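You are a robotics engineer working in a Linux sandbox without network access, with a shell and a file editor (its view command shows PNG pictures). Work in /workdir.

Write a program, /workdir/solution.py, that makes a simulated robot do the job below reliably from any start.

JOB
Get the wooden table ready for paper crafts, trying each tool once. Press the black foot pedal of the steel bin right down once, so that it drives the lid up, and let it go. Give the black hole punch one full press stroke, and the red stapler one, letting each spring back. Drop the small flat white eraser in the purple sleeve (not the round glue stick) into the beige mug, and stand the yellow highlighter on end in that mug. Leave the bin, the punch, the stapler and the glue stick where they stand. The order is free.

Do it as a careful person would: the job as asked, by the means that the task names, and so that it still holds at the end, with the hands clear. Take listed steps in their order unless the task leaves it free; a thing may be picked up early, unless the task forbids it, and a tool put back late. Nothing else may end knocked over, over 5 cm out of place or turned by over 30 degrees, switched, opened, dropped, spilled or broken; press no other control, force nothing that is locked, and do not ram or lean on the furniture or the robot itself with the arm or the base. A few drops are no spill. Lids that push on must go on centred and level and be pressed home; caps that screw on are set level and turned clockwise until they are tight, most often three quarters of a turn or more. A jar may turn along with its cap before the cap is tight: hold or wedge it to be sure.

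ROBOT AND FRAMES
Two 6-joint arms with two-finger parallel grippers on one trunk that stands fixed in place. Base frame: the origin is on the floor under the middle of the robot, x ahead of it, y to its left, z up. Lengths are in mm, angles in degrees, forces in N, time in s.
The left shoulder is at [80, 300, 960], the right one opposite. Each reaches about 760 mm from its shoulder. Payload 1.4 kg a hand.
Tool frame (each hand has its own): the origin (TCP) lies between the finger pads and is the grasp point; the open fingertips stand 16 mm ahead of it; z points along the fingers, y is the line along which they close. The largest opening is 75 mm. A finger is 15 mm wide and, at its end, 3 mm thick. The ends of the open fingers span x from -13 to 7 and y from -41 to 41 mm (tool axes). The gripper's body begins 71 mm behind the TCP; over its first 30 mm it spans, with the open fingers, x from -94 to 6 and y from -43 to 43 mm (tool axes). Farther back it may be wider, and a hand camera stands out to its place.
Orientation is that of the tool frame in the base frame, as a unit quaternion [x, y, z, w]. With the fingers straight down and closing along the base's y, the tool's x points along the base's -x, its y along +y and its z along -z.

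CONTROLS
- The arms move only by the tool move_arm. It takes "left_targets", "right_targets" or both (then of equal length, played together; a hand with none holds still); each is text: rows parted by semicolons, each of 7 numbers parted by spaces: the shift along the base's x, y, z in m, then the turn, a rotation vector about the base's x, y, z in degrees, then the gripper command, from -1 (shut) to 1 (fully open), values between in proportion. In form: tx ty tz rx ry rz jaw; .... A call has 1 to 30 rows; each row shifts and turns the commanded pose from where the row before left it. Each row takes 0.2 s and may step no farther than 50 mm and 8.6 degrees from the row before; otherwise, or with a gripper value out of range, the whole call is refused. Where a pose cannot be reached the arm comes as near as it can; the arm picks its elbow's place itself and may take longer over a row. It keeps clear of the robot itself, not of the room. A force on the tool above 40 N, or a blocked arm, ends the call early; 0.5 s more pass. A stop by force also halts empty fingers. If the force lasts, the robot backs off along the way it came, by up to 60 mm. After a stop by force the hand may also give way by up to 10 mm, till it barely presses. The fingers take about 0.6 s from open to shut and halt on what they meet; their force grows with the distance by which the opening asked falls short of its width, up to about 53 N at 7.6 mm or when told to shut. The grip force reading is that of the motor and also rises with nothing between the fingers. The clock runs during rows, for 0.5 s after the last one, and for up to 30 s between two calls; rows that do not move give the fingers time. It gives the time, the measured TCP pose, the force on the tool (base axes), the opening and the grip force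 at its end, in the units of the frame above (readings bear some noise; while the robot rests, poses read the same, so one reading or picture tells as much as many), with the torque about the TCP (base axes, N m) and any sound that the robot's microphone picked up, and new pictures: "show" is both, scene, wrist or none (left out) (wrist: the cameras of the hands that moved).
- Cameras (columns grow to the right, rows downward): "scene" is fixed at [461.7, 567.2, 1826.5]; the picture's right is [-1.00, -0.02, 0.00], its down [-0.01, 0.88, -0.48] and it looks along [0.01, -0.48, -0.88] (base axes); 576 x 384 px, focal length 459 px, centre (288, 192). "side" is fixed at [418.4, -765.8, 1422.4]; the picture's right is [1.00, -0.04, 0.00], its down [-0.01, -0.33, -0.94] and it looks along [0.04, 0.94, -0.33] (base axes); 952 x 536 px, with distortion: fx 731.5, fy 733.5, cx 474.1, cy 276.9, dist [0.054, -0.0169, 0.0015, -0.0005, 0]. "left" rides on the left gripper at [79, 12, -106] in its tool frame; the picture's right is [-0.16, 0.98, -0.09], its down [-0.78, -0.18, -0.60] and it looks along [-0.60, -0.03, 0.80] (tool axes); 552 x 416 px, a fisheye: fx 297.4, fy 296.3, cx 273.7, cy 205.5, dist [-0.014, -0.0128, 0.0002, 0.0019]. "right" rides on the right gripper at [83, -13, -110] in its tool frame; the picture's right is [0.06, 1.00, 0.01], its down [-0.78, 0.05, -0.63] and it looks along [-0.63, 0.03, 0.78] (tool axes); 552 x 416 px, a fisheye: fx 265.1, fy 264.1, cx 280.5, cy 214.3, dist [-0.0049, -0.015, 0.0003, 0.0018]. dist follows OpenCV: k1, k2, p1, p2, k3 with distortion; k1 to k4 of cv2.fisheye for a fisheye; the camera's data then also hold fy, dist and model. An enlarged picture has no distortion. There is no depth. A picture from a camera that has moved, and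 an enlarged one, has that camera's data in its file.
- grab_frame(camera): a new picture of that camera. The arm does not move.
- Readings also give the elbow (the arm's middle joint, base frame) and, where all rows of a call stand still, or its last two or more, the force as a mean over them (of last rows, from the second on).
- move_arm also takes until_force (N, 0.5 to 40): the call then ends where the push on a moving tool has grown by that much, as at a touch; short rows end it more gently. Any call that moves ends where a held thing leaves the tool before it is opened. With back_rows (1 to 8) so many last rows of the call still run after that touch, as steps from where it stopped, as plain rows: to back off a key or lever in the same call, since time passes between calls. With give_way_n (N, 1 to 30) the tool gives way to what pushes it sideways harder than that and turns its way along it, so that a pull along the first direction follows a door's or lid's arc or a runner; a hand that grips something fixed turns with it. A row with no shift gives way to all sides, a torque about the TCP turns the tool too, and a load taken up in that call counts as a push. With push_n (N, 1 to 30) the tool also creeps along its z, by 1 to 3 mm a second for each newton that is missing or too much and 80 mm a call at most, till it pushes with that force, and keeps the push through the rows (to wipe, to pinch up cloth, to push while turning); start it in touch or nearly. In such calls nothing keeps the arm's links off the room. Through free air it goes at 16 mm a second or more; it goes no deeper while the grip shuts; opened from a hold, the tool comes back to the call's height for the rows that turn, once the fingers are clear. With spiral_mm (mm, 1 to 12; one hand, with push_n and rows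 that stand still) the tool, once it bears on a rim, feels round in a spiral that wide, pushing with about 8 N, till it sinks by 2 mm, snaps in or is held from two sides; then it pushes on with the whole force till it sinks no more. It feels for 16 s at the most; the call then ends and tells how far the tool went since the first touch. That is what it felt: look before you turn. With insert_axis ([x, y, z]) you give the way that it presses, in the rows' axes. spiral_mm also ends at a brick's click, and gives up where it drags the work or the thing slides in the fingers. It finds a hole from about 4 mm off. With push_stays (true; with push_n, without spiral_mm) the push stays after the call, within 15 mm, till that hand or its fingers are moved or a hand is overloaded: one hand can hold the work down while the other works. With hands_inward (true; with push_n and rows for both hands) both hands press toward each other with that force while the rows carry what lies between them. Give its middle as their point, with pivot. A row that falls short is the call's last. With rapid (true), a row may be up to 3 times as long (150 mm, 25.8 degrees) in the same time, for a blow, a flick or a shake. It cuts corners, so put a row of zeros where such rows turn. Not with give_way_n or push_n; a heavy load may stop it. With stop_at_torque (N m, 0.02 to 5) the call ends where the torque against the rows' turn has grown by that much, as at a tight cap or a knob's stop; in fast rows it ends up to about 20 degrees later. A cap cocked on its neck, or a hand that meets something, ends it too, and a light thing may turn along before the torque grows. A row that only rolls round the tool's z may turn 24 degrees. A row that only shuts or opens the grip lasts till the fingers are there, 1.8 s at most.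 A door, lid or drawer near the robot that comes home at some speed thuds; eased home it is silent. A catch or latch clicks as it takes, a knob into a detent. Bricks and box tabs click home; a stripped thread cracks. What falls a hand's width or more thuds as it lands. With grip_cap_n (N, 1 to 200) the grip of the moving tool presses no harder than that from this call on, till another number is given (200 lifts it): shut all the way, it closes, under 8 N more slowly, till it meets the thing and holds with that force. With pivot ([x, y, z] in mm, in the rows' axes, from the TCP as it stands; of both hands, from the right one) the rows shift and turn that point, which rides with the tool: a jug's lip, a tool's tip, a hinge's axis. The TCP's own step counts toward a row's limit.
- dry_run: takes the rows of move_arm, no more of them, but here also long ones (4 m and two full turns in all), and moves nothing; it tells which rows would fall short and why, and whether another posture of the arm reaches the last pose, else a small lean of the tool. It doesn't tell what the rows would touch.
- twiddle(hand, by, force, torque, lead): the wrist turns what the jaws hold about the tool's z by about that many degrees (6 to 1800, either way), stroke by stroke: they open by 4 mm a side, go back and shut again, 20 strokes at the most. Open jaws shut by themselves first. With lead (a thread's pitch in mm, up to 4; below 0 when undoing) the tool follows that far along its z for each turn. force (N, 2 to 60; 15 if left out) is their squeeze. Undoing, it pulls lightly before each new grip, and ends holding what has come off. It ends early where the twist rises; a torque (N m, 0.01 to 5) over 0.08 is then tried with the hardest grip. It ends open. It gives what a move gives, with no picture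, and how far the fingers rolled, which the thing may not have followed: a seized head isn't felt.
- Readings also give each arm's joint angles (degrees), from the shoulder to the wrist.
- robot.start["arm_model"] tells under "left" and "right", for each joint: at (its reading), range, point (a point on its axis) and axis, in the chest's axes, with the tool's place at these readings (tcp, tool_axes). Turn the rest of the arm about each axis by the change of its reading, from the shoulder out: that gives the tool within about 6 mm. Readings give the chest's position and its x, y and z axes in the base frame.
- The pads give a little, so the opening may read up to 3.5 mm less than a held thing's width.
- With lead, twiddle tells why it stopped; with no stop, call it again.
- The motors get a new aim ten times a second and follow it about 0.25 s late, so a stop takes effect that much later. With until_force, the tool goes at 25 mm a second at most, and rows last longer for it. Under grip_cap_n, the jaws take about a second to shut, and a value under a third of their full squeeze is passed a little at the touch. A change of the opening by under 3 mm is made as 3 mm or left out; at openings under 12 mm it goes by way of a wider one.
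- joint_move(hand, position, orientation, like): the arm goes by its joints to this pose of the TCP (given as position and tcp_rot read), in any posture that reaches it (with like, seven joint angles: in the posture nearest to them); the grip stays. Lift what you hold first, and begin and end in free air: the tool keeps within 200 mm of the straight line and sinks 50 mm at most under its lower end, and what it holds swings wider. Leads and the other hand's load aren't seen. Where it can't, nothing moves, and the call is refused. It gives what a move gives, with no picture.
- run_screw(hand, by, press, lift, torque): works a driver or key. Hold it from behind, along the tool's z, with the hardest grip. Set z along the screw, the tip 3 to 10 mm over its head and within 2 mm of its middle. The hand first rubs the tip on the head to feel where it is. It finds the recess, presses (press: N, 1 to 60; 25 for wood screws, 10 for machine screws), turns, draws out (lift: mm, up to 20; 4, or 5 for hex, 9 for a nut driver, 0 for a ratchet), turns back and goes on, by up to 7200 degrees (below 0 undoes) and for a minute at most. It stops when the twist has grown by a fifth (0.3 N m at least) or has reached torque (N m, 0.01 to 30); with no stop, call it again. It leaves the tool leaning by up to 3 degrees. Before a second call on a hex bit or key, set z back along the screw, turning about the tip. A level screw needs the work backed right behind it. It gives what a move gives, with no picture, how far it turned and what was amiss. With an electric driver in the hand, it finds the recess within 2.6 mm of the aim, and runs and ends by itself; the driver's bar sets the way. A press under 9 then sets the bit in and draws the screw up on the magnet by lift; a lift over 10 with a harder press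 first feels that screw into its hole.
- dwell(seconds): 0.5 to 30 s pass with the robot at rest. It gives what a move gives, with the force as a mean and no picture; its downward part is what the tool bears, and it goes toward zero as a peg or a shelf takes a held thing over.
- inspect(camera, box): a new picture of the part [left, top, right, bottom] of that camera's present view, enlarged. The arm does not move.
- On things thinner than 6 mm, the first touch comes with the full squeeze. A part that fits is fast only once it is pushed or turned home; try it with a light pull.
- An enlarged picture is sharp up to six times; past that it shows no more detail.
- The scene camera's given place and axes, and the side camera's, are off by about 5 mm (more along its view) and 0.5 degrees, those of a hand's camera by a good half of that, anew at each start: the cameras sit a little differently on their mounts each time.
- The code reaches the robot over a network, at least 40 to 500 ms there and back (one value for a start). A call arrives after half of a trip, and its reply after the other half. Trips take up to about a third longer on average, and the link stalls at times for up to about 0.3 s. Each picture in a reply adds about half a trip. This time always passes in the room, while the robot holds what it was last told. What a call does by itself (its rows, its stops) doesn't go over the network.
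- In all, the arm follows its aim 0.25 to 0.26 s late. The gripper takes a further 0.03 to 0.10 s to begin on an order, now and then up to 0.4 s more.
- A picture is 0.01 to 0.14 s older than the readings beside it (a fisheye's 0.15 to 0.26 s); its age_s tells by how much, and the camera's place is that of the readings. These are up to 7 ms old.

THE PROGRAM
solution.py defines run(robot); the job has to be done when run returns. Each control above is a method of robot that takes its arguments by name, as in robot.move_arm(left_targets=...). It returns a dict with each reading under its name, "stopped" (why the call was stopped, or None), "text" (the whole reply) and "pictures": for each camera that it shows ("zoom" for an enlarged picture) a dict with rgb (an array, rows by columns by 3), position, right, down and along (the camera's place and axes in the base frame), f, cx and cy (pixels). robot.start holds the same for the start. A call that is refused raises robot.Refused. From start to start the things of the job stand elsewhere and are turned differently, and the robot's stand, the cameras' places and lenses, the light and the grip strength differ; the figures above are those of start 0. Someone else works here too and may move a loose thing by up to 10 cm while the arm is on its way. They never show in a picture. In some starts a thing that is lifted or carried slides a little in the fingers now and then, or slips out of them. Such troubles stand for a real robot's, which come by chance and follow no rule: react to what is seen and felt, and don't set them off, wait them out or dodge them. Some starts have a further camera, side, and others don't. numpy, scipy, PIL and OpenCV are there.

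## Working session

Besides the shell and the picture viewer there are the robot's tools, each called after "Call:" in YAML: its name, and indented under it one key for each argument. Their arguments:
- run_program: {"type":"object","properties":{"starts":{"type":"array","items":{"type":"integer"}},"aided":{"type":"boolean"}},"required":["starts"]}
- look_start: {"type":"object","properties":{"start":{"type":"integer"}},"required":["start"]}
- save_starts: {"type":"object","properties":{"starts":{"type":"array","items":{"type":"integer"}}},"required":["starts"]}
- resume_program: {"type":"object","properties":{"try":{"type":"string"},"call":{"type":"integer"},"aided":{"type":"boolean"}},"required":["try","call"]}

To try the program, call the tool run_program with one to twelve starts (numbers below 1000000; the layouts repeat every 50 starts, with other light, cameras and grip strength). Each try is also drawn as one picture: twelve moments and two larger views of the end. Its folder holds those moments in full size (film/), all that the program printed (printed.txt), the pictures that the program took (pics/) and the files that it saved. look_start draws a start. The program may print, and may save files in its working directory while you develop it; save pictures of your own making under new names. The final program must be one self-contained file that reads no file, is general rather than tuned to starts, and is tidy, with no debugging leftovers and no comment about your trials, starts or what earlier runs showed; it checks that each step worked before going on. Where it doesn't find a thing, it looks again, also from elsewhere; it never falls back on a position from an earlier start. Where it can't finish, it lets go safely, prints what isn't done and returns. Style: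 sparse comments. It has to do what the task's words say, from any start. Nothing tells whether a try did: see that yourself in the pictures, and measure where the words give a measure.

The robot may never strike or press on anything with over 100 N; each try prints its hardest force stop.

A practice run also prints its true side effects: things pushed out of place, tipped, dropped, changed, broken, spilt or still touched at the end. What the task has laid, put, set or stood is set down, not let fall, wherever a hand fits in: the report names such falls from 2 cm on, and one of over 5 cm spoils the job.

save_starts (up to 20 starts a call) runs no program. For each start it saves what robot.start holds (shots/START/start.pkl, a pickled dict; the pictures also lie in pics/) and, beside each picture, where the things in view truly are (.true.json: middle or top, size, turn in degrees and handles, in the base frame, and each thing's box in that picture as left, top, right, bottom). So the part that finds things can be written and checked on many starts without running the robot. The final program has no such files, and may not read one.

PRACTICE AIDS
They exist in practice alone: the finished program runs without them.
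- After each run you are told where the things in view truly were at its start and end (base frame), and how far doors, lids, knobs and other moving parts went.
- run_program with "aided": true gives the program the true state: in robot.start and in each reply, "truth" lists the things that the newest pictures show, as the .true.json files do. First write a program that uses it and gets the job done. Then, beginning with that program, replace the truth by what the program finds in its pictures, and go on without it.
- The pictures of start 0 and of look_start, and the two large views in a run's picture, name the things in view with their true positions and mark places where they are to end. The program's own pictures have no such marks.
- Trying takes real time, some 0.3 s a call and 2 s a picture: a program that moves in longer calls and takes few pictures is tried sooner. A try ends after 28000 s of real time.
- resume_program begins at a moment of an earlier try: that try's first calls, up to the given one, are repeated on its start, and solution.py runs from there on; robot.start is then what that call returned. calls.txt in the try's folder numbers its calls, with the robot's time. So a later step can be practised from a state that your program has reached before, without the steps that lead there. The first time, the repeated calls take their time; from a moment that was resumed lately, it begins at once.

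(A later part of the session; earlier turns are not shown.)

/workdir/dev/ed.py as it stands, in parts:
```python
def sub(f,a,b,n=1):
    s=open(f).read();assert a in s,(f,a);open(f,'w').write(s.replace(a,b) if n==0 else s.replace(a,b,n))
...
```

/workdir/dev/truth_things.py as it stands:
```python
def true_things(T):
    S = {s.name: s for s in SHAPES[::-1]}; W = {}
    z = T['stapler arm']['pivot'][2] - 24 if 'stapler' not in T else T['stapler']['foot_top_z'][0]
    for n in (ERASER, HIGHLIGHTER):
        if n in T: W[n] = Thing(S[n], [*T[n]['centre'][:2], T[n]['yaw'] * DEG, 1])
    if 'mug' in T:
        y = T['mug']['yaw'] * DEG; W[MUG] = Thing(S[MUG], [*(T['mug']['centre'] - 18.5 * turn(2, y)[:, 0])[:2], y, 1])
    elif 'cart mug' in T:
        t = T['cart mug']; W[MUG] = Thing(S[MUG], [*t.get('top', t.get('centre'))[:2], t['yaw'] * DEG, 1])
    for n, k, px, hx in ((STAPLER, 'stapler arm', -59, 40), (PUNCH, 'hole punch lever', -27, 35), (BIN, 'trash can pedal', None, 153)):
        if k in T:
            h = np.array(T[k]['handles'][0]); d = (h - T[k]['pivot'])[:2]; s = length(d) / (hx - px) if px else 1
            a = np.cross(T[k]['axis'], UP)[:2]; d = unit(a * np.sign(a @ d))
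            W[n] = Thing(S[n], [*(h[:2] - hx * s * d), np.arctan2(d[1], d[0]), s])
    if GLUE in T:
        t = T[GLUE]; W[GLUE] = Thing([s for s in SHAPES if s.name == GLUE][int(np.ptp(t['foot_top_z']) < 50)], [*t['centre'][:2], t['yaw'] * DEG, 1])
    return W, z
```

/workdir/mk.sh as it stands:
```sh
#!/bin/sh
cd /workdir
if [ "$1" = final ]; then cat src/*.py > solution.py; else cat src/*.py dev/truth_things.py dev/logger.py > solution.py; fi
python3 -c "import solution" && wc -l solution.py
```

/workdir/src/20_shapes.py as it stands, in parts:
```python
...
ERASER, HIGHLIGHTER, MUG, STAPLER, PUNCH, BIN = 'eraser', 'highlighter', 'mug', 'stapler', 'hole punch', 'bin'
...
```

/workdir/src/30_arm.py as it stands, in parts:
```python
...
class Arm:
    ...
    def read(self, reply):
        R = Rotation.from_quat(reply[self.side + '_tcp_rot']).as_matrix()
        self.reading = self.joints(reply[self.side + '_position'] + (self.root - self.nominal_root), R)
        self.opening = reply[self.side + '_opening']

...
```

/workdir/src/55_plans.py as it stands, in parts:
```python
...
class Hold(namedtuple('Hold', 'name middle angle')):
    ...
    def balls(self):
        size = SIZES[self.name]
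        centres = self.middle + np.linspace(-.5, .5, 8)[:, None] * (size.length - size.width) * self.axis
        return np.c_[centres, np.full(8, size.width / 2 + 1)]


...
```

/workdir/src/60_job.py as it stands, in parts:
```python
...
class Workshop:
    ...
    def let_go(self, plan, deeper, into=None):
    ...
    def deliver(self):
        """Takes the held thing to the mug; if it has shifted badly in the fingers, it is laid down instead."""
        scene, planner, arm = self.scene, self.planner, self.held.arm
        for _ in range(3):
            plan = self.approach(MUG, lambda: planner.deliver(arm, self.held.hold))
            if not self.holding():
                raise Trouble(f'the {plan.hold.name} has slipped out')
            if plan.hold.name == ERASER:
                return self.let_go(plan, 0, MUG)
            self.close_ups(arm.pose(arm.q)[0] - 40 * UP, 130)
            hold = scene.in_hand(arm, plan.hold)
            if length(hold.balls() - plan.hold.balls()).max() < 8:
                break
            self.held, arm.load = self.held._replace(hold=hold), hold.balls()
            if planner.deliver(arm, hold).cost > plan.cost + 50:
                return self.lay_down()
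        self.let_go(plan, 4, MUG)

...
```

```bash
cd /workdir && python3 dev/sum.py runs/022_* ; grep -n "plan bin" -A22 runs/022_start64/notes.txt | cut -c1-170; grep -n "plan bin" -A20 runs/022_start83/notes.txt | cut -c1-170; ls runs/022_start64 runs/022_start64/film
```

```text
022_start51 bin:r71t40(6.5@21.0 F[21.3, 27.5] x6 tr23.7) hol:l99t70(16.0@13.5 F[17.0, 22.4] x9 tr14.) sta:r63t45(9.0@16.0 F[21.0] x4 tr12.9) era:l90t25 mug:l62t60  [-0.1 -7.4 0. ] true [ 4. -8.5 351. ]  hig:l65t30 mug:l30t60 mug:l14t57 upright | Done. [157
022_start53 bin:r59t30(6.5@21.0 F[24.7, 29.0] x8 tr28.7) hol:l72t50(16.0@13.5 F[18.5] x12 tr16.) sta:l48t30(9.0@18.5 F[23.5] x7 tr15.5) era:l59t10 mug:l45t35  [ 11.3 -5.4 200. ] true [ 10.6 -5.5 197. ]  hig:l60t25 mug:l14t70 upright | Done. [132
022_start62 bin:l50t31(6.5@21.0 F[28.5] x4 tr34.7) hol:l44t30(16.0@16.0 F[18.5] x10 tr16.4) sta:l22t15(9.0@21.0 F[28.5] x8 tr19.4) era:l50t10 mug:l48t40  [ 2.6 9.8 260. ] true [ 2.4 9.7 255. ]  hig:l60t31 mug:l33t61 mug:l38t55 {[144|40] shows highlighter False} upright | Done. [146
022_start64 bin:r63t40(6.5@21.0 F[23.2, 29.0] x5 tr26.8) hol:r83t51(16.0@16.0 F[18.4, 24.1] x11 tr11.2) sta:r48t30(9.0@18.5 F[23.5] x6 tr13.) era:l65t21 mug:l57t50  [ 4.5 4.7 160. ] true [ 6. 3.8 161. ]  hig:l101t20 {[124|28] LAY} hig:l40t20 mug:l31t70 lean37 | Done. [164
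022_start70 bin:r56t30(6.5@21.0 F[25.4, 27.3] x4 tr29.3) hol:l98t65(16.0@16.0 F[17.7, 23.3] x8 tr14.1) sta:l68t40(9.0@21.0 F[22.0, 28.9] x5 tr11.) era:l70t20 mug:l63t65  [ -6.9 16.2 350. ] true [ -2.3 15.4 358. ]  hig:l87t20 {[119|30] LAY} hig:l27t20 mug:l17t68 upright | Done. [164
022_start80 bin:r70t41(6.5@21.0 F[22.8, 25.2] x8 tr27.1) hol:l112t61(16.0@13.5 F[16.8, 22.1] x11 tr13.7) sta:r68t40(9.0@21.0 F[21.5, 27.5] x1 tr13.2) era:l74t30 mug:l65t65  [ 8.5 -0.4 180. ] true [ 8.9 1. 178. ]  hig:l107t30 mug:l50t61 {[140|36] shows highlighter False} {[142|38] shows highlighter False} lean21 | Done. [142
022_start82 bin:r56t36(6.5@21.0 F[26.6, 29.0] x6 tr32.3) hol:l72t50(16.0@16.0 F[18.5] x16 tr15.9) sta:l51t35(9.0@21.0 F[27.3, 29.0] x6 tr18.1) era:l49t10 mug:l47t40  [ 9.2 -4.6 180. ] true [ 9.8 -2.1 178. ]  hig:l72t25 mug:l24t70 mug:l18t66 upright | Done. [139
022_start83 bin:r46t27(6.5@21.0 F[28.5] x7 tr29.4) hol:l66t45(16.0@16.0 F[21.0] x13 tr14.8) sta:r44t30(9.0@21.0 F[28.5] x1 tr14.8) era:l51t20 mug:l45t25  [ 0. 0. 350.] true [ -0.5 -1.4 346. ]  hig:l71t30 mug:l41t64 lean30 | Done. [143
022_start84 bin:r45t27(6.5@21.0 F[26.0] x5 tr26.3) hol:r98t55(16.0@16.0 F[19.2, 25.2] x4 tr10.9) sta:r54t35(9.0@21.0 F[23.5] x4 tr13.3) era:l66t30 mug:l54t45  [ -0.1 -3. 350. ] true [ 1.6 -4.5 350. ]  hig:l52t11 mug:l37t79 upright | Done. [144
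022_start85 bin:r50t27(6.5@21.0 F[28.5] x5 tr31.6) hol:l90t51(16.0@18.5 F[18.9, 24.8] x9 tr11.) sta:l55t30(9.0@18.5 F[23.5] x7 tr13.4) {[90|19] in place eraser False } era:l158t40 {[107|24] LAY} era:l55t20 mug:l52t45  [ 4.3 -1.6 160. ] true [ 4.5 -2.4 163. ]  hig:l59t21 mug:l42t72 upright | Done. [175
022_start86 bin:r50t32(6.5@23.5 F[28.5] x4 tr34.7) hol:l131t70(16.0@16.0 F[17.6, 23.0] x12 tr13.3) sta:r72t46(9.0@21.0 F[22.0, 25.3] x-3 tr15.1) era:l87t31 mug:l65t65  [ 6.5 -4.7 190. ] true [ 7.4 -4.5 188. ]  hig:l54t30 {[122|29] GONE highlighter} {[128|32] TROUBLE the highlighter is not in the hand} hig:l107t28 {[142|35] TROUBLE the left arm stopped in row 6 (left hand): the held thing } hig:l72t31 mug:l38t60 lean28 | Done. [175
022_start87 bin:r46t27(6.5@21.0 F[28.5] x8 tr37.2) hol:l77t50(16.0@16.0 F[20.4, 26.6] x7 tr12.5) sta:l60t40(9.0@18.5 F[24.0, 27.3] x3 tr18.) era:l62t10 mug:l48t40  [ 7.9 -13. 170. ] true [ 6.5 -10.9 170. ]  hig:l91t20 {[119|27] LAY} hig:l27t21 mug:l9t68 upright | Done. [157
10:[27|9] plan bin right cost 63 tilt 40 bank -27 None True [ 16.6  53.8  40.7  45.5  -2.6 -41.9]
11-[28|9]    at [ 1.4  1.9 21.9] rot 1 lag 1 aimz -8 open 0.0 [-8.7, -2.6, -0.8] -0.0 -0.0 F=[] 
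12-[29|9]    at [ 1.1 -1.5  6.3] rot 1 lag 1 aimz -6 open 0.0 [-10.6, -2.9, -1.0] -0.0 -0.0 F=[] 
13-[30|9]    at [-0.9 -1.4  3.2] rot 1 lag 1 aimz -3 open 0.0 [3.5, 1.4, 2.2] 0.0 -0.0 F=[] 
14-[31|9]    at [ 0.  -1.7  3.3] rot 1 lag 1 aimz -3 open 0.0 [2.6, 0.6, 2.4] 0.0 -0.0 F=[] 
15-[32|9]    at [-0.5 -1.5  3.4] rot 1 lag 1 aimz -3 open 0.0 [7.8, 3.4, 3.3] 0.0 -0.0 F=[] 
16-[34|10]    at [-0.4 -1.2  3. ] rot 2 lag 2 aimz -9 open 0.0 [6.0, 2.3, 3.9] 0.0 -0.0 F=[] 
17-[35|10]    at [1.9 0.5 1.9] rot 1 lag 5 aimz -27 open 0.0 [-9.6, -2.6, -0.9] 0.0 -0.0 F=[3.5] 
18-[36|10]    at [0.9 1.1 0.7] rot 1 lag 9 aimz -45 open 0.0 [-10.9, -2.8, 1.9] 0.0 -0.0 F=[6.] 
19-[37|10]    at [2.3 1.3 0.2] rot 0 lag 13 aimz -64 open 0.0 [5.6, 1.9, 10.3] 0.0 -0.0 F=[8.5] 
20-[38|10]    at [ 1.1  2.8 -1.8] rot 0 lag 17 aimz -79 open 0.0 [2.4, 0.3, 11.1] 0.0 -0.0 F=[11.] 
21-[39|10]    at [ 2.7  2.9 -3.3] rot 1 lag 20 aimz -95 open 0.0 [3.9, 1.4, 14.8] 0.1 1.0 F=[13.5] 
22-[40|10]    at [ 3.2  3.2 -9. ] rot 1 lag 24 aimz -106 open 0.0 [2.6, 1.5, 14.8] 1.2 12.3 F=[16.] 
23-[41|10]    at [  2.8   3.6 -22.4] rot 1 lag 27 aimz -112 open 0.0 [-0.3, 0.1, 13.5] 4.1 12.3 F=[18.5] 
24-[42|10]    at [  3.9   5.1 -35.9] rot 1 lag 31 aimz -123 open 0.0 [5.8, 0.4, 18.3] 6.5 12.3 F=[21.] 
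25-[43|10]    at [  5.4   5.3 -37.9] rot 1 lag 35 aimz -146 open 0.0 [2.7, 0.5, 22.6] 6.5 12.3 F=[23.5] 
26-[44|10]    at [  4.7   5.7 -39.9] rot 1 lag 35 aimz -144 open 0.0 [-3.4, -0.8, 20.6] 6.5 12.3 F=[23.2 29. ] 
27-[44|10] depths bin  [-2.1 -2.5 -3.7 -3.2 -3.4  1.  13.5 25.3 24.6 26.8]
28-[45|10]    at [  4.9   5.4 -38.2] rot 1 lag 36 aimz -145 open 0.0 [-0.8, -0.4, 22.2] 6.5 12.3 F=[] 
29-[46|10]    at [ 6.  18.4 50.8] rot 1 lag 1 aimz 6 open 0.0 [-2.0, -0.9, -0.9] -0.0 -0.0 F=[] 
30-[50|12] in place hole punch True {'sta': 1, 'hig': 1, 'era': 1, 'mug': 1, 'hol': 1, 'bin': 2, 'glu': 1, 'nap': 1} err(-1,1,-2,-0)
31-[50|12] plan hole punch right cost 83 tilt 51 bank -45 None True [  33.8   61.8   36.    33.3  -15.3 -100.3]
32-[51|12]    at [ 2.9 -1.3 19.7] rot 1 lag 1 aimz -6 open 0.0 [-11.5, -7.5, -2.9] -0.0  F=[] 
10:[27|9] plan bin right cost 46 tilt 27 bank -26 None True [ 18.2  41.9  57.4  57.4 -13.6 -51.9]
11-[28|9]    at [ 1.7 -1.3 21.2] rot 1 lag 1 aimz -7 open 0.0 [0.0, 0.7, 2.2] -0.0 -0.0 F=[] 
12-[29|9]    at [-0.3 -0.5  5.5] rot 1 lag 1 aimz -5 open 0.0 [2.7, 1.5, 2.5] -0.0 -0.0 F=[] 
13-[31|10]    at [ 0.2 -0.1  0.2] rot 0 lag 0 aimz -8 open 0.0 [7.2, 3.0, 6.4] 0.0 -0.0 F=[] 
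14-[32|10]    at [ 1.2 -0.3 -0.1] rot 0 lag 4 aimz -18 open 0.0 [-2.3, 0.1, 2.0] 0.0 -0.0 F=[3.5] 
15-[33|10]    at [ 1.5 -0.3 -0.6] rot 0 lag 6 aimz -30 open 0.0 [6.1, 2.2, 7.2] 0.0 -0.0 F=[6.] 
16-[34|10]    at [ 1.8  0.1 -1. ] rot 1 lag 9 aimz -42 open 0.0 [4.8, 2.7, 10.9] 0.0 -0.0 F=[8.5] 
17-[35|10]    at [ 2.1  0.2 -2.2] rot 1 lag 11 aimz -53 open 0.0 [-5.6, -1.6, 7.8] 0.0 -0.0 F=[11.] 
18-[36|10]    at [ 2.8  0.6 -4. ] rot 1 lag 14 aimz -64 open 0.0 [4.3, 2.2, 14.9] 0.3 3.4 F=[13.5] 
19-[37|10]    at [ 3.1  1.5 -7.1] rot 1 lag 17 aimz -73 open 0.0 [1.6, -0.2, 15.5] 0.9 9.4 F=[16.] 
20-[38|10]    at [  4.3   1.5 -18.1] rot 1 lag 19 aimz -75 open 0.0 [-0.1, -1.4, 12.7] 3.4 35.2 F=[18.5] 
21-[39|10]    at [  5.2   1.7 -33. ] rot 1 lag 21 aimz -80 open 0.0 [4.1, 0.6, 18.4] 6.5 35.2 F=[21.] 
22-[40|10]    at [  6.    2.6 -35.1] rot 1 lag 24 aimz -101 open 0.0 [1.9, -0.2, 24.1] 6.5 35.2 F=[23.5] 
23-[41|10]    at [  6.    3.6 -39.4] rot 1 lag 27 aimz -107 open 0.0 [3.0, 0.9, 25.9] 6.5 35.2 F=[26.] 
24-[42|10]    at [  7.2   3.5 -41.1] rot 1 lag 30 aimz -118 open 0.0 [-2.2, -1.0, 26.9] 6.5 35.2 F=[28.5] 
25-[42|10] depths bin  [-1.2 -1.7 -2.3 -2.2 -1.4  0.8 11.3 25.6 25.6 29.  29.4]
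26-[43|10]    at [  7.    3.6 -41.1] rot 1 lag 30 aimz -118 open 0.0 [-0.5, -0.5, 27.0] 6.5 35.2 F=[] 
27-[44|10]    at [12.8  7.5 51.7] rot 1 lag 1 aimz 10 open 0.0 [-6.4, -3.2, -4.6] -0.0 -0.0 F=[] 
28-[49|12] in place hole punch True {'sta': 1, 'hig': 1, 'era': 0, 'mug': 1, 'hol': 1, 'bin': 1, 'glu': 1, 'nap': 2} err(-0,1,-1,0)
29-[49|12] plan hole punch left cost 66 tilt 45 bank 0 None True [-28.6  49.7  42.8  42.6  -0.1   0.1]
30-[50|12]    at [ 1.9 -3.8 16.5] rot 1 lag 1 aimz -2 open 0.0 [-8.2, 5.3, -3.8] -0.0  F=[] 
runs/022_start64:
calls.txt
film
film.png
log.pkl
notes.txt
pics
printed.txt
solution.py

runs/022_start64/film:
00_0s.png
01_12s.png
02_50s.png
03_67s.png
04_90s.png
05_109s.png
06_137s.png
07_156s.png
08_180s.png
09_203s.png
10_231s.png
11_252s.png
```

```bash
cd /workdir && for s in 64 83 80 86; do echo == $s; tac runs/022_start$s/notes.txt | sed '/plan mug/q' | tac | cut -c1-170; grep "on floor" runs/022_start$s/notes.txt; done
```

```text
== 64
[150|36] plan mug left cost 31 tilt 70 bank -3 20 True [ -8.2  36.2  76.7   1.9 -35.2  11.8]
[152|38] in hand highlighter [43.2  0.  24.5] 20 -> [41.9  0.  26.7] 23 true [44.1 -1.7 29.2]
[153|38]       truth highlighter [634.0, 125.0, 1081.0] -> [639.0, 123.0, 971.0] 99.0 94
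[153|38]    at [-0.1  2.8 14.9] rot 1 lag 1 aimz -0 open 15.9 [4.8, 0.2, 1.6] 
[154|38]       truth highlighter [639.0, 123.0, 971.0] -> [641.0, 120.0, 960.0] 113.0 95
[154|38]    at [0.9 0.3 3.4] rot 1 lag 1 aimz -7 open 15.9 [3.1, 1.3, 2.7] 
[155|38]    at [2.  0.2 3.5] rot 2 lag 2 aimz -12 open 15.9 [8.1, -0.9, 3.6] 
[156|38]    at [1.8 0.1 3.2] rot 2 lag 2 aimz -11 open 15.9 [5.3, -0.2, 2.5] 
[157|38]    at [ 1.2 -0.1  3.3] rot 2 lag 2 aimz -11 open 15.9 [7.4, -0.8, 2.6] 
[160|40]       truth highlighter [642.0, 119.0, 960.0] -> [634.0, 139.0, 950.0] 118.0 128
[160|40]    at [-1.9 -0.3 -4. ] rot 1 lag 1 aimz -4 open 32.9 [3.0, 0.5, 0.4] 
[162|40]    at [-7.6  2.5 41.3] rot 95 lag 1 aimz 6 open 32.9 [7.6, -1.4, 2.8] 
[163|40]    at [-7.9  2.3 41.3] rot 95 lag 1 aimz 6 open 32.9 [5.5, 0.4, 1.4] 
[164|41] shows highlighter True
[113|25] on floor [  4.5   4.7 160. ] true [  6.    3.8 161. ] eye [-72.5 -17.  357.1]
== 83
[131|28] plan mug left cost 41 tilt 64 bank 4 30 True [-23.4  24.9  81.   39.7  57.8 -46.6]
[133|30] in hand highlighter [39.8  0.  32.1] 30 -> [38.1  0.  34.1] 33 true [38.6 -1.1 33.8]
[134|30]       truth highlighter [548.0, 224.0, 1087.0] -> [554.0, 238.0, 975.0] 78.0 93
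[134|30]    at [-1.5  0.   9.2] rot 1 lag 1 aimz 6 open 15.0 [4.2, -3.8, 1.8] 
[135|30]       truth highlighter [554.0, 238.0, 975.0] -> [556.0, 238.0, 967.0] 74.0 93
[135|30]    at [ 0.6 -0.8  0.4] rot 1 lag 1 aimz 1 open 15.0 [4.6, -5.0, 3.0] 
[136|30]    at [-0.2 -0.3  0.2] rot 0 lag 0 aimz -3 open 15.0 [3.1, -3.7, 3.0] 
[139|32]       truth highlighter [556.0, 239.0, 967.0] -> [541.0, 213.0, 959.0] 62.0 110
[139|32]    at [-0.5 -0.5  0.2] rot 0 lag 0 aimz -3 open 33.0 [0.1, -0.6, 0.2] 
[143|33] shows highlighter True
[115|23] on floor [  0.   0. 350.] true [ -0.5  -1.4 346. ] eye [-30.  -26.4 291. ]
== 80
[125|30] plan mug left cost 50 tilt 61 bank 3 30 True [ -3.6  49.2  44.4  28.  -21.5  15.9]
[127|32] in hand highlighter [39.8  0.  33.2] 30 -> [39.   0.  34.2] 32 true [40.1  1.  33.8]
[128|32]       truth highlighter [691.0, 197.0, 1086.0] -> [707.0, 201.0, 990.0] 8.0 93
[128|32]    at [-5.   3.7 18.8] rot 2 lag 1 aimz -4 open 15.0 [0.7, 0.0, 1.2] 
[129|32]       truth highlighter [707.0, 201.0, 990.0] -> [712.0, 202.0, 971.0] 9.0 93
[129|32]    at [-0.8 -0.1  0.2] rot 2 lag 0 aimz -9 open 15.0 [1.9, -0.6, 3.4] 
[130|32]       truth highlighter [712.0, 202.0, 971.0] -> [716.0, 201.0, 971.0] 7.0 94
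[130|32]    at [ 0.9 -2.3 -0.3] rot 3 lag 1 aimz -12 open 15.0 [2.9, -0.6, 2.9] 
[131|32]    at [ 2.  -3.4 -0.3] rot 4 lag 2 aimz -12 open 15.0 [13.0, -1.6, 5.2] 
[132|32]    at [ 1.4 -2.1 -0.1] rot 4 lag 3 aimz -12 open 15.0 [11.4, -1.2, 4.7] 
[136|35]       truth highlighter [717.0, 202.0, 971.0] -> [702.0, 204.0, 969.0] -4.0 107
[136|35]    at [ 0.5  0.7 -6.8] rot 3 lag 1 aimz -6 open 33.0 [3.3, 0.2, 0.9] 
[137|35]       truth highlighter [702.0, 204.0, 969.0] -> [699.0, 198.0, 968.0] 10.0 104
[140|36] shows highlighter False
[142|38] shows highlighter False
[142|38] shows highlighter True
[110|25] on floor [  8.5  -0.4 180. ] true [  8.9   1.  178. ] eye [-94.  -88.1 242.7]
== 86
[161|43] plan mug left cost 38 tilt 60 bank 3 30 True [ -3.   50.   41.2  35.9 -34.2  26.3]
[163|45] in hand highlighter [39.8  0.  34.3] 30 -> [38.   0.  36.3] 33 true [38.6  1.  33.4]
[164|45]       truth highlighter [671.0, 179.0, 1100.0] -> [682.0, 184.0, 997.0] -145.0 90
[164|45]    at [ 1.9 -4.1 27.8] rot 2 lag 1 aimz -13 open 16.0 [8.2, 0.4, 2.6] 
[165|45]       truth highlighter [682.0, 184.0, 997.0] -> [693.0, 183.0, 971.0] -155.0 91
[165|45]    at [-3.1  3.4  0.7] rot 3 lag 2 aimz -18 open 16.0 [7.8, 0.4, 5.8] 
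[166|45]    at [-2.   1.8 -0. ] rot 4 lag 2 aimz -21 open 16.0 [7.0, -0.9, 4.3] 
[167|45]    at [-1.1  1.2  0.6] rot 4 lag 3 aimz -22 open 16.0 [10.8, -0.3, 4.2] 
[168|45]    at [-0.8  0.7  0.3] rot 5 lag 3 aimz -22 open 16.0 [7.1, 0.4, 3.4] 
[171|47]       truth highlighter [691.0, 183.0, 971.0] -> [682.0, 188.0, 970.0] 171.0 104
[171|47]    at [-2.8  1.1  1.7] rot 5 lag 3 aimz -23 open 32.8 [0.4, -0.8, -0.2] 
[172|47]       truth highlighter [682.0, 188.0, 970.0] -> [676.0, 166.0, 967.0] -140.0 89
[175|48] shows highlighter True
[110|24] on floor [  6.5  -4.7 190. ] true [  7.4  -4.5 188. ] eye [-72.  128.9 263.2]
```

```bash
cd /workdir && python3 - <<'E'
exec(open('/workdir/dev/ed.py').read())
f='src/60_job.py'
sub(f,"plan.hold.balls()).max() < 8:","plan.hold.balls()).max() < 4:")
sub(f,"        self.let_go(plan, 4, MUG)","        self.let_go(plan, 0, MUG)")
E
cat dev/ed.py; ./mk.sh; grep -h "in hand" runs/022_*/notes.txt | cut -c1-130
```

```text
def sub(f,a,b,n=1):
    s=open(f).read();assert a in s,(f,a);open(f,'w').write(s.replace(a,b) if n==0 else s.replace(a,b,n))
def between(f,a,b,new):
    s=open(f).read();i=s.index(a);j=s.index(b,i+1) if b else len(s);open(f,'w').write(s[:i]+new+s[j:])
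1558 solution.py
[140|35] in hand highlighter [39.8  0.  32.1] 30 -> [45.7  0.  39. ] 33 true [40.1 -2.4 32.3]
[147|40] in hand highlighter [45.7  0.  39. ] 33 -> [42.4  0.  33.6] 30 true [40.3 -1.7 32. ]
[122|31] in hand highlighter [43.2  0.  27.5] 20 -> [43.2  0.  27.5] 20 true [43.4 -0.5 27.6]
[127|32] in hand highlighter [39.8  0.  34.3] 30 -> [34.   0.  40.1] 39 true [35.4  3.9 34.9]
[133|36] in hand highlighter [34.   0.  40.1] 39 -> [36.   0.  38.2] 36 true [35.3  3.7 35.3]
[152|38] in hand highlighter [43.2  0.  24.5] 20 -> [41.9  0.  26.7] 23 true [44.1 -1.7 29.2]
[151|41] in hand highlighter [43.2  0.  24.5] 20 -> [43.9  0.  23.4] 18 true [42.  -0.5 27.2]
[127|32] in hand highlighter [39.8  0.  33.2] 30 -> [39.   0.  34.2] 32 true [40.1  1.  33.8]
[123|30] in hand highlighter [43.2  0.  27.5] 20 -> [46.4  0.  33.3] 24 true [41.2 -0.9 29.1]
[129|34] in hand highlighter [46.4  0.  33.3] 24 -> [41.7  0.  29.7] 23 true [42.4 -1.5 27.5]
[133|30] in hand highlighter [39.8  0.  32.1] 30 -> [38.1  0.  34.1] 33 true [38.6 -1.1 33.8]
[132|32] in hand highlighter [45.3  0.  17.2] 10 -> [44.3  0.  19.6] 13 true [47.8  1.8 17.4]
[162|43] in hand highlighter [43.2  0.  25.5] 20 -> [42.5  0.  26.7] 21 true [44.1 -3.4 26.9]
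[163|45] in hand highlighter [39.8  0.  34.3] 30 -> [38.   0.  36.3] 33 true [38.6  1.  33.4]
[147|37] in hand highlighter [43.2  0.  25.5] 20 -> [42.5  0.  26.7] 21 true [45.7  0.4 26.3]
```

Call:
run_program:
  starts: [64,83,80,86,123,129,63,100]
  aided: true

```text
start 64: the program ran to its end; ended at 247 s after 166 calls; force stops 0; side effects: none; picture: runs/023_start64/film.png
truly, at the start (base frame, mm): trash can pedal middle [664.0, -172.0, 933.0], turned to -0.0 degrees (shut 0.0, open 6.0); hole punch lever middle [701.0, 5.0, 948.0], turned to -0.0 degrees (shut 0.0, open 16.0); stapler arm middle [542.0, -48.0, 934.0], turned to -0.0 degrees (shut 0.0, open 9.0); eraser middle [510.0, 134.0, 900.0], turned 121.0 degrees; cart mug top [635.0, 139.0, 899.0], turned -13.0 degrees; highlighter middle [548.0, 239.0, 902.0], turned -165.0 degrees; mug middle [652.0, 135.0, 944.0], turned -13.0 degrees; stapler middle [541.0, -47.0, 910.0], turned -54.0 degrees; trash can middle [737.0, -303.0, 1066.0], turned -151.0 degrees; hole punch middle [711.0, 4.0, 912.0], turned -95.0 degrees
truly, at the end (base frame, mm): trash can pedal middle [664.0, -173.0, 933.0], turned to -0.0 degrees (shut 0.0, open 6.0); hole punch lever middle [701.0, 5.0, 948.0], turned to -0.0 degrees (shut 0.0, open 16.0); stapler arm middle [542.0, -48.0, 934.0], turned to -0.0 degrees (shut 0.0, open 9.0); eraser middle [640.0, 132.0, 905.0], turned 160.0 degrees; cart mug top [635.0, 139.0, 899.0], turned -13.0 degrees; highlighter middle [660.0, 153.0, 960.0], turned 21.0 degrees; stapler middle [541.0, -47.0, 910.0], turned -54.0 degrees; mug middle [652.0, 135.0, 944.0], turned -13.0 degrees
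truly, parts that move: trash can pedal turns from 0 (shut) to 6 (open) degrees: -0 at the start, -0 to 6.5 on the way, -0 at the end; hole punch lever turns from 0 (shut) to 16 (open) degrees: -0 at the start, -0 to 16 on the way, -0 at the end; stapler arm turns from 0 (shut) to 9 (open) degrees: -0 at the start, -0 to 9 on the way, -0 at the end; trash can lid turns from 0 (shut) to 94 (open) degrees: -0 at the start, -0 to 17.2 on the way, -0 at the end
Done.

start 83: the program ran to its end; ended at 220 s after 148 calls; force stops 0; side effects: none; picture: runs/023_start83/film.png
truly, at the start (base frame, mm): trash can pedal middle [569.0, -222.0, 939.0], turned to -0.0 degrees (shut 0.0, open 6.0); hole punch lever middle [638.0, -1.0, 954.0], turned to -0.0 degrees (shut 0.0, open 16.0); stapler arm middle [495.0, -68.0, 939.0], turned to -0.0 degrees (shut 0.0, open 9.0); eraser middle [435.0, 66.0, 906.0], turned -87.0 degrees; cart mug top [542.0, 220.0, 905.0], turned 43.0 degrees; highlighter middle [489.0, 351.0, 909.0], turned -30.0 degrees; stapler middle [495.0, -67.0, 915.0], turned -97.0 degrees; mug middle [555.0, 233.0, 950.0], turned 43.0 degrees; trash can middle [677.0, -327.0, 1073.0], turned -134.0 degrees; hole punch middle [647.0, 3.0, 918.0], turned -67.0 degrees
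truly, at the end (base frame, mm): trash can pedal middle [569.0, -222.0, 939.0], turned to -0.0 degrees (shut 0.0, open 6.0); hole punch lever middle [638.0, -1.0, 954.0], turned to -0.0 degrees (shut 0.0, open 16.0); stapler arm middle [495.0, -68.0, 939.0], turned to -0.0 degrees (shut 0.0, open 9.0); eraser middle [541.0, 219.0, 911.0], turned -10.0 degrees; cart mug top [542.0, 220.0, 905.0], turned 43.0 degrees; highlighter middle [533.0, 197.0, 966.0], turned 9.0 degrees; mug middle [555.0, 233.0, 950.0], turned 43.0 degrees; stapler middle [496.0, -67.0, 915.0], turned -97.0 degrees; trash can middle [677.0, -327.0, 1073.0], turned -134.0 degrees; trash can lid middle [676.0, -326.0, 1263.0], turned to -0.0 degrees (shut 0.0, open 94.0)
truly, parts that move: trash can pedal turns from 0 (shut) to 6 (open) degrees: -0 at the start, -0 to 6.5 on the way, -0 at the end; hole punch lever turns from 0 (shut) to 16 (open) degrees: -0 at the start, -0 to 16 on the way, -0 at the end; stapler arm turns from 0 (shut) to 9 (open) degrees: -0 at the start, -0 to 9 on the way, -0 at the end; trash can lid turns from 0 (shut) to 94 (open) degrees: -0 at the start, -0 to 33.7 on the way, -0 at the end
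Done.

start 80: the program ran to its end; ended at 240 s after 149 calls; force stops 0; side effects: none; picture: runs/023_start80/film.png
truly, at the start (base frame, mm): trash can pedal middle [704.0, -402.0, 944.0], turned to -0.0 degrees (shut 0.0, open 6.0); hole punch lever middle [759.0, 15.0, 960.0], turned to -0.0 degrees (shut 0.0, open 16.0); stapler arm middle [609.0, -68.0, 949.0], turned to -0.0 degrees (shut 0.0, open 9.0); eraser middle [545.0, 50.0, 911.0], turned 116.0 degrees; cart mug top [716.0, 183.0, 910.0], turned 54.0 degrees; highlighter middle [529.0, 308.0, 914.0], turned -29.0 degrees; stapler middle [610.0, -67.0, 922.0], turned -127.0 degrees; mug middle [726.0, 198.0, 955.0], turned 54.0 degrees; trash can middle [813.0, -299.0, 1078.0], turned -47.0 degrees
truly, at the end (base frame, mm): trash can pedal middle [704.0, -402.0, 944.0], turned to -0.0 degrees (shut 0.0, open 6.0); hole punch lever middle [760.0, 15.0, 960.0], turned to -0.0 degrees (shut 0.0, open 16.0); stapler arm middle [609.0, -68.0, 949.0], turned to -0.0 degrees (shut 0.0, open 9.0); eraser middle [719.0, 181.0, 916.0], turned -174.0 degrees; cart mug top [716.0, 183.0, 910.0], turned 54.0 degrees; highlighter middle [710.0, 201.0, 971.0], turned -40.0 degrees; stapler middle [610.0, -67.0, 922.0], turned -127.0 degrees
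truly, parts that move: trash can pedal turns from 0 (shut) to 6 (open) degrees: -0 at the start, -0 to 6.5 on the way, -0 at the end; hole punch lever turns from 0 (shut) to 16 (open) degrees: -0 at the start, -0 to 16 on the way, -0 at the end; stapler arm turns from 0 (shut) to 9 (open) degrees: -0 at the start, -0 to 9 on the way, -0 at the end; trash can lid turns from 0 (shut) to 94 (open) degrees: -0 at the start, -0 to 23.7 on the way, -0 at the end
Done.

start 86: the program ran to its end; ended at 272 s after 168 calls; force stops 0; side effects: none; picture: runs/023_start86/film.png
truly, at the start (base frame, mm): trash can pedal middle [571.0, -283.0, 943.0], turned to -0.0 degrees (shut 0.0, open 6.0); hole punch lever middle [772.0, 26.0, 960.0], turned to -0.0 degrees (shut 0.0, open 16.0); stapler arm middle [629.0, -42.0, 944.0], turned to -0.0 degrees (shut 0.0, open 9.0); eraser middle [549.0, 67.0, 910.0], turned 86.0 degrees; cart mug top [695.0, 164.0, 909.0], turned -133.0 degrees; highlighter middle [586.0, 254.0, 913.0], turned 111.0 degrees; mug middle [683.0, 150.0, 954.0], turned -133.0 degrees; stapler middle [630.0, -41.0, 920.0], turned -149.0 degrees; trash can middle [721.0, -275.0, 1077.0], turned -87.0 degrees
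truly, at the end (base frame, mm): trash can pedal middle [571.0, -283.0, 943.0], turned to -0.0 degrees (shut 0.0, open 6.0); hole punch lever middle [773.0, 26.0, 960.0], turned to -0.0 degrees (shut 0.0, open 16.0); stapler arm middle [629.0, -42.0, 944.0], turned to -0.0 degrees (shut 0.0, open 9.0); eraser middle [702.0, 151.0, 915.0], turned 178.0 degrees; cart mug top [695.0, 164.0, 909.0], turned -133.0 degrees; highlighter middle [694.0, 177.0, 970.0], turned -7.0 degrees; stapler middle [630.0, -41.0, 920.0], turned -149.0 degrees; trash can middle [721.0, -275.0, 1077.0], turned -87.0 degrees; mug middle [683.0, 150.0, 954.0], turned -133.0 degrees
truly, parts that move: trash can pedal turns from 0 (shut) to 6 (open) degrees: -0 at the start, -0 to 6.5 on the way, -0 at the end; hole punch lever turns from 0 (shut) to 16 (open) degrees: -0 at the start, -0 to 16 on the way, -0 at the end; stapler arm turns from 0 (shut) to 9 (open) degrees: -0 at the start, -0 to 9 on the way, -0 at the end; trash can lid turns from 0 (shut) to 94 (open) degrees: -0 at the start, -0 to 13.6 on the way, -0 at the end
the left arm stopped in row 9 (left hand): the arm was blocked; the commanded pose is now the measured one
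the left arm stopped in row 6 (left hand): the held thing left the tool; the commanded pose is now the measured one
Done.

start 123: the program ran to its end; ended at 282 s after 161 calls; force stops 0; side effects: none; picture: runs/023_start123/film.png
truly, at the start (base frame, mm): trash can pedal middle [528.0, -220.0, 933.0], turned to -0.0 degrees (shut 0.0, open 6.0); hole punch lever middle [692.0, 61.0, 950.0], turned to -0.0 degrees (shut 0.0, open 16.0); stapler arm middle [521.0, 4.0, 937.0], turned to -0.0 degrees (shut 0.0, open 9.0); eraser middle [487.0, 160.0, 900.0], turned 139.0 degrees; cart mug top [638.0, 291.0, 899.0], turned -32.0 degrees; highlighter middle [582.0, 398.0, 902.0], turned -123.0 degrees; mug middle [653.0, 281.0, 944.0], turned -32.0 degrees; stapler middle [523.0, 5.0, 911.0], turned -148.0 degrees; trash can middle [672.0, -262.0, 1066.0], turned -106.0 degrees
truly, at the end (base frame, mm): trash can pedal middle [528.0, -220.0, 933.0], turned to -0.0 degrees (shut 0.0, open 6.0); hole punch lever middle [693.0, 61.0, 950.0], turned to -0.0 degrees (shut 0.0, open 16.0); stapler arm middle [521.0, 4.0, 937.0], turned to -0.0 degrees (shut 0.0, open 9.0); eraser middle [628.0, 279.0, 905.0], turned 143.0 degrees; cart mug top [638.0, 291.0, 899.0], turned -32.0 degrees; highlighter middle [641.0, 299.0, 960.0], turned -11.0 degrees; mug middle [654.0, 281.0, 944.0], turned -32.0 degrees; trash can middle [672.0, -262.0, 1066.0], turned -106.0 degrees; stapler middle [523.0, 5.0, 911.0], turned -148.0 degrees; trash can lid middle [671.0, -262.0, 1257.0], turned to -0.0 degrees (shut 0.0, open 94.0)
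truly, parts that move: trash can pedal turns from 0 (shut) to 6 (open) degrees: -0 at the start, -0 to 6.5 on the way, -0 at the end; hole punch lever turns from 0 (shut) to 16 (open) degrees: -0 at the start, -0 to 16 on the way, -0 at the end; stapler arm turns from 0 (shut) to 9 (open) degrees: -0 at the start, -0 to 9 on the way, -0 at the end; trash can lid turns from 0 (shut) to 94 (open) degrees: -0 at the start, -0 to 24.1 on the way, -0 at the end
the left arm stopped in row 6 (left hand): the held thing left the tool; the commanded pose is now the measured one
Done.

start 129: the program ran to its end; ended at 243 s after 168 calls; force stops 0; side effects: none; picture: runs/023_start129/film.png
truly, at the start (base frame, mm): trash can pedal middle [600.0, -344.0, 948.0], turned to -0.0 degrees (shut 0.0, open 6.0); hole punch lever middle [709.0, -78.0, 963.0], turned to -0.0 degrees (shut 0.0, open 16.0); stapler arm middle [560.0, -151.0, 948.0], turned to -0.0 degrees (shut 0.0, open 9.0); eraser middle [516.0, -8.0, 914.0], turned -63.0 degrees; cart mug top [576.0, 154.0, 914.0], turned 148.0 degrees; highlighter middle [673.0, 259.0, 917.0], turned -152.0 degrees; mug middle [561.0, 164.0, 959.0], turned 148.0 degrees; stapler middle [561.0, -150.0, 924.0], turned -105.0 degrees
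truly, at the end (base frame, mm): trash can pedal middle [600.0, -344.0, 948.0], turned to -0.0 degrees (shut 0.0, open 6.0); hole punch lever middle [709.0, -78.0, 963.0], turned to -0.0 degrees (shut 0.0, open 16.0); stapler arm middle [560.0, -151.0, 948.0], turned to -0.0 degrees (shut 0.0, open 9.0); eraser middle [579.0, 153.0, 919.0], turned -22.0 degrees; cart mug top [576.0, 154.0, 914.0], turned 148.0 degrees; highlighter middle [575.0, 175.0, 975.0], turned -17.0 degrees; stapler middle [561.0, -150.0, 924.0], turned -105.0 degrees; mug middle [561.0, 164.0, 959.0], turned 148.0 degrees
truly, parts that move: trash can pedal turns from 0 (shut) to 6 (open) degrees: -0 at the start, -0 to 6.5 on the way, -0 at the end; hole punch lever turns from 0 (shut) to 16 (open) degrees: -0 at the start, -0 to 16 on the way, -0 at the end; stapler arm turns from 0 (shut) to 9 (open) degrees: -0 at the start, -0 to 9 on the way, -0 at the end; trash can lid turns from 0 (shut) to 94 (open) degrees: -0 at the start, -0 to 28.8 on the way, -0 at the end
Done.

start 63: the program ran to its end; ended at 327 s after 203 calls; force stops 0; side effects: none; picture: runs/023_start63/film.png
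truly, at the start (base frame, mm): trash can pedal middle [532.0, -417.0, 939.0], turned to -0.0 degrees (shut 0.0, open 6.0); hole punch lever middle [695.0, -63.0, 954.0], turned to -0.0 degrees (shut 0.0, open 16.0); stapler arm middle [520.0, -141.0, 940.0], turned to -0.0 degrees (shut 0.0, open 9.0); eraser middle [453.0, -28.0, 906.0], turned 54.0 degrees; cart mug top [590.0, 95.0, 905.0], turned 81.0 degrees; highlighter middle [532.0, 273.0, 908.0], turned -19.0 degrees; mug middle [593.0, 113.0, 950.0], turned 81.0 degrees; stapler middle [521.0, -140.0, 916.0], turned -119.0 degrees; trash can middle [648.0, -321.0, 1072.0], turned -50.0 degrees
truly, at the end (base frame, mm): trash can pedal middle [532.0, -417.0, 939.0], turned to -0.0 degrees (shut 0.0, open 6.0); hole punch lever middle [697.0, -64.0, 954.0], turned to -0.0 degrees (shut 0.0, open 16.0); stapler arm middle [520.0, -141.0, 940.0], turned to -0.0 degrees (shut 0.0, open 9.0); eraser middle [584.0, 94.0, 911.0], turned 5.0 degrees; cart mug top [590.0, 95.0, 905.0], turned 81.0 degrees; highlighter middle [583.0, 123.0, 975.0], turned -49.0 degrees; stapler middle [521.0, -140.0, 916.0], turned -119.0 degrees; trash can middle [648.0, -321.0, 1072.0], turned -50.0 degrees; mug middle [593.0, 113.0, 950.0], turned 81.0 degrees; trash can lid middle [647.0, -322.0, 1263.0], turned to -0.0 degrees (shut 0.0, open 94.0)
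truly, parts that move: trash can pedal turns from 0 (shut) to 6 (open) degrees: -0 at the start, -0 to 6.5 on the way, -0 at the end; hole punch lever turns from 0 (shut) to 16 (open) degrees: -0 at the start, -0 to 16 on the way, -0 at the end; stapler arm turns from 0 (shut) to 9 (open) degrees: -0 at the start, -0 to 9 on the way, -0 at the end; trash can lid turns from 0 (shut) to 94 (open) degrees: -0 at the start, -0 to 22.2 on the way, -0 at the end
the hole punch went down by only -4 mm
Done.

start 100: the program ran to its end; ended at 235 s after 159 calls; force stops 0; side effects: none; picture: runs/023_start100/film.png
truly, at the start (base frame, mm): trash can pedal middle [644.0, -54.0, 939.0], turned to -0.0 degrees (shut 0.0, open 6.0); hole punch lever middle [677.0, 106.0, 954.0], turned to -0.0 degrees (shut 0.0, open 16.0); stapler arm middle [541.0, 18.0, 943.0], turned to -0.0 degrees (shut 0.0, open 9.0); eraser middle [484.0, 173.0, 906.0], turned -16.0 degrees; cart mug top [611.0, 245.0, 905.0], turned -121.0 degrees; highlighter middle [487.0, 368.0, 909.0], turned -131.0 degrees; mug middle [601.0, 229.0, 950.0], turned -121.0 degrees; stapler middle [541.0, 19.0, 917.0], turned -103.0 degrees; hole punch middle [683.0, 98.0, 918.0], turned -144.0 degrees
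truly, at the end (base frame, mm): trash can pedal middle [643.0, -54.0, 939.0], turned to -0.0 degrees (shut 0.0, open 6.0); hole punch lever middle [677.0, 106.0, 954.0], turned to -0.0 degrees (shut 0.0, open 16.0); stapler arm middle [541.0, 18.0, 943.0], turned to -0.0 degrees (shut 0.0, open 9.0); eraser middle [614.0, 240.0, 911.0], turned -6.0 degrees; cart mug top [611.0, 245.0, 905.0], turned -121.0 degrees; highlighter middle [606.0, 263.0, 966.0], turned 3.0 degrees; mug middle [601.0, 229.0, 950.0], turned -121.0 degrees; stapler middle [541.0, 19.0, 917.0], turned -103.0 degrees
truly, parts that move: trash can pedal turns from 0 (shut) to 6 (open) degrees: -0 at the start, -0 to 6.5 on the way, -0 at the end; hole punch lever turns from 0 (shut) to 16 (open) degrees: -0 at the start, -0 to 16 on the way, -0 at the end; stapler arm turns from 0 (shut) to 9 (open) degrees: -0 at the start, -0 to 9 on the way, -0 at the end; trash can lid turns from 0 (shut) to 94 (open) degrees: -0 at the start, -0 to 27.9 on the way, -0 at the end
the left arm stopped in row 6 (left hand): the held thing left the tool; the commanded pose is now the measured one
Done.
```

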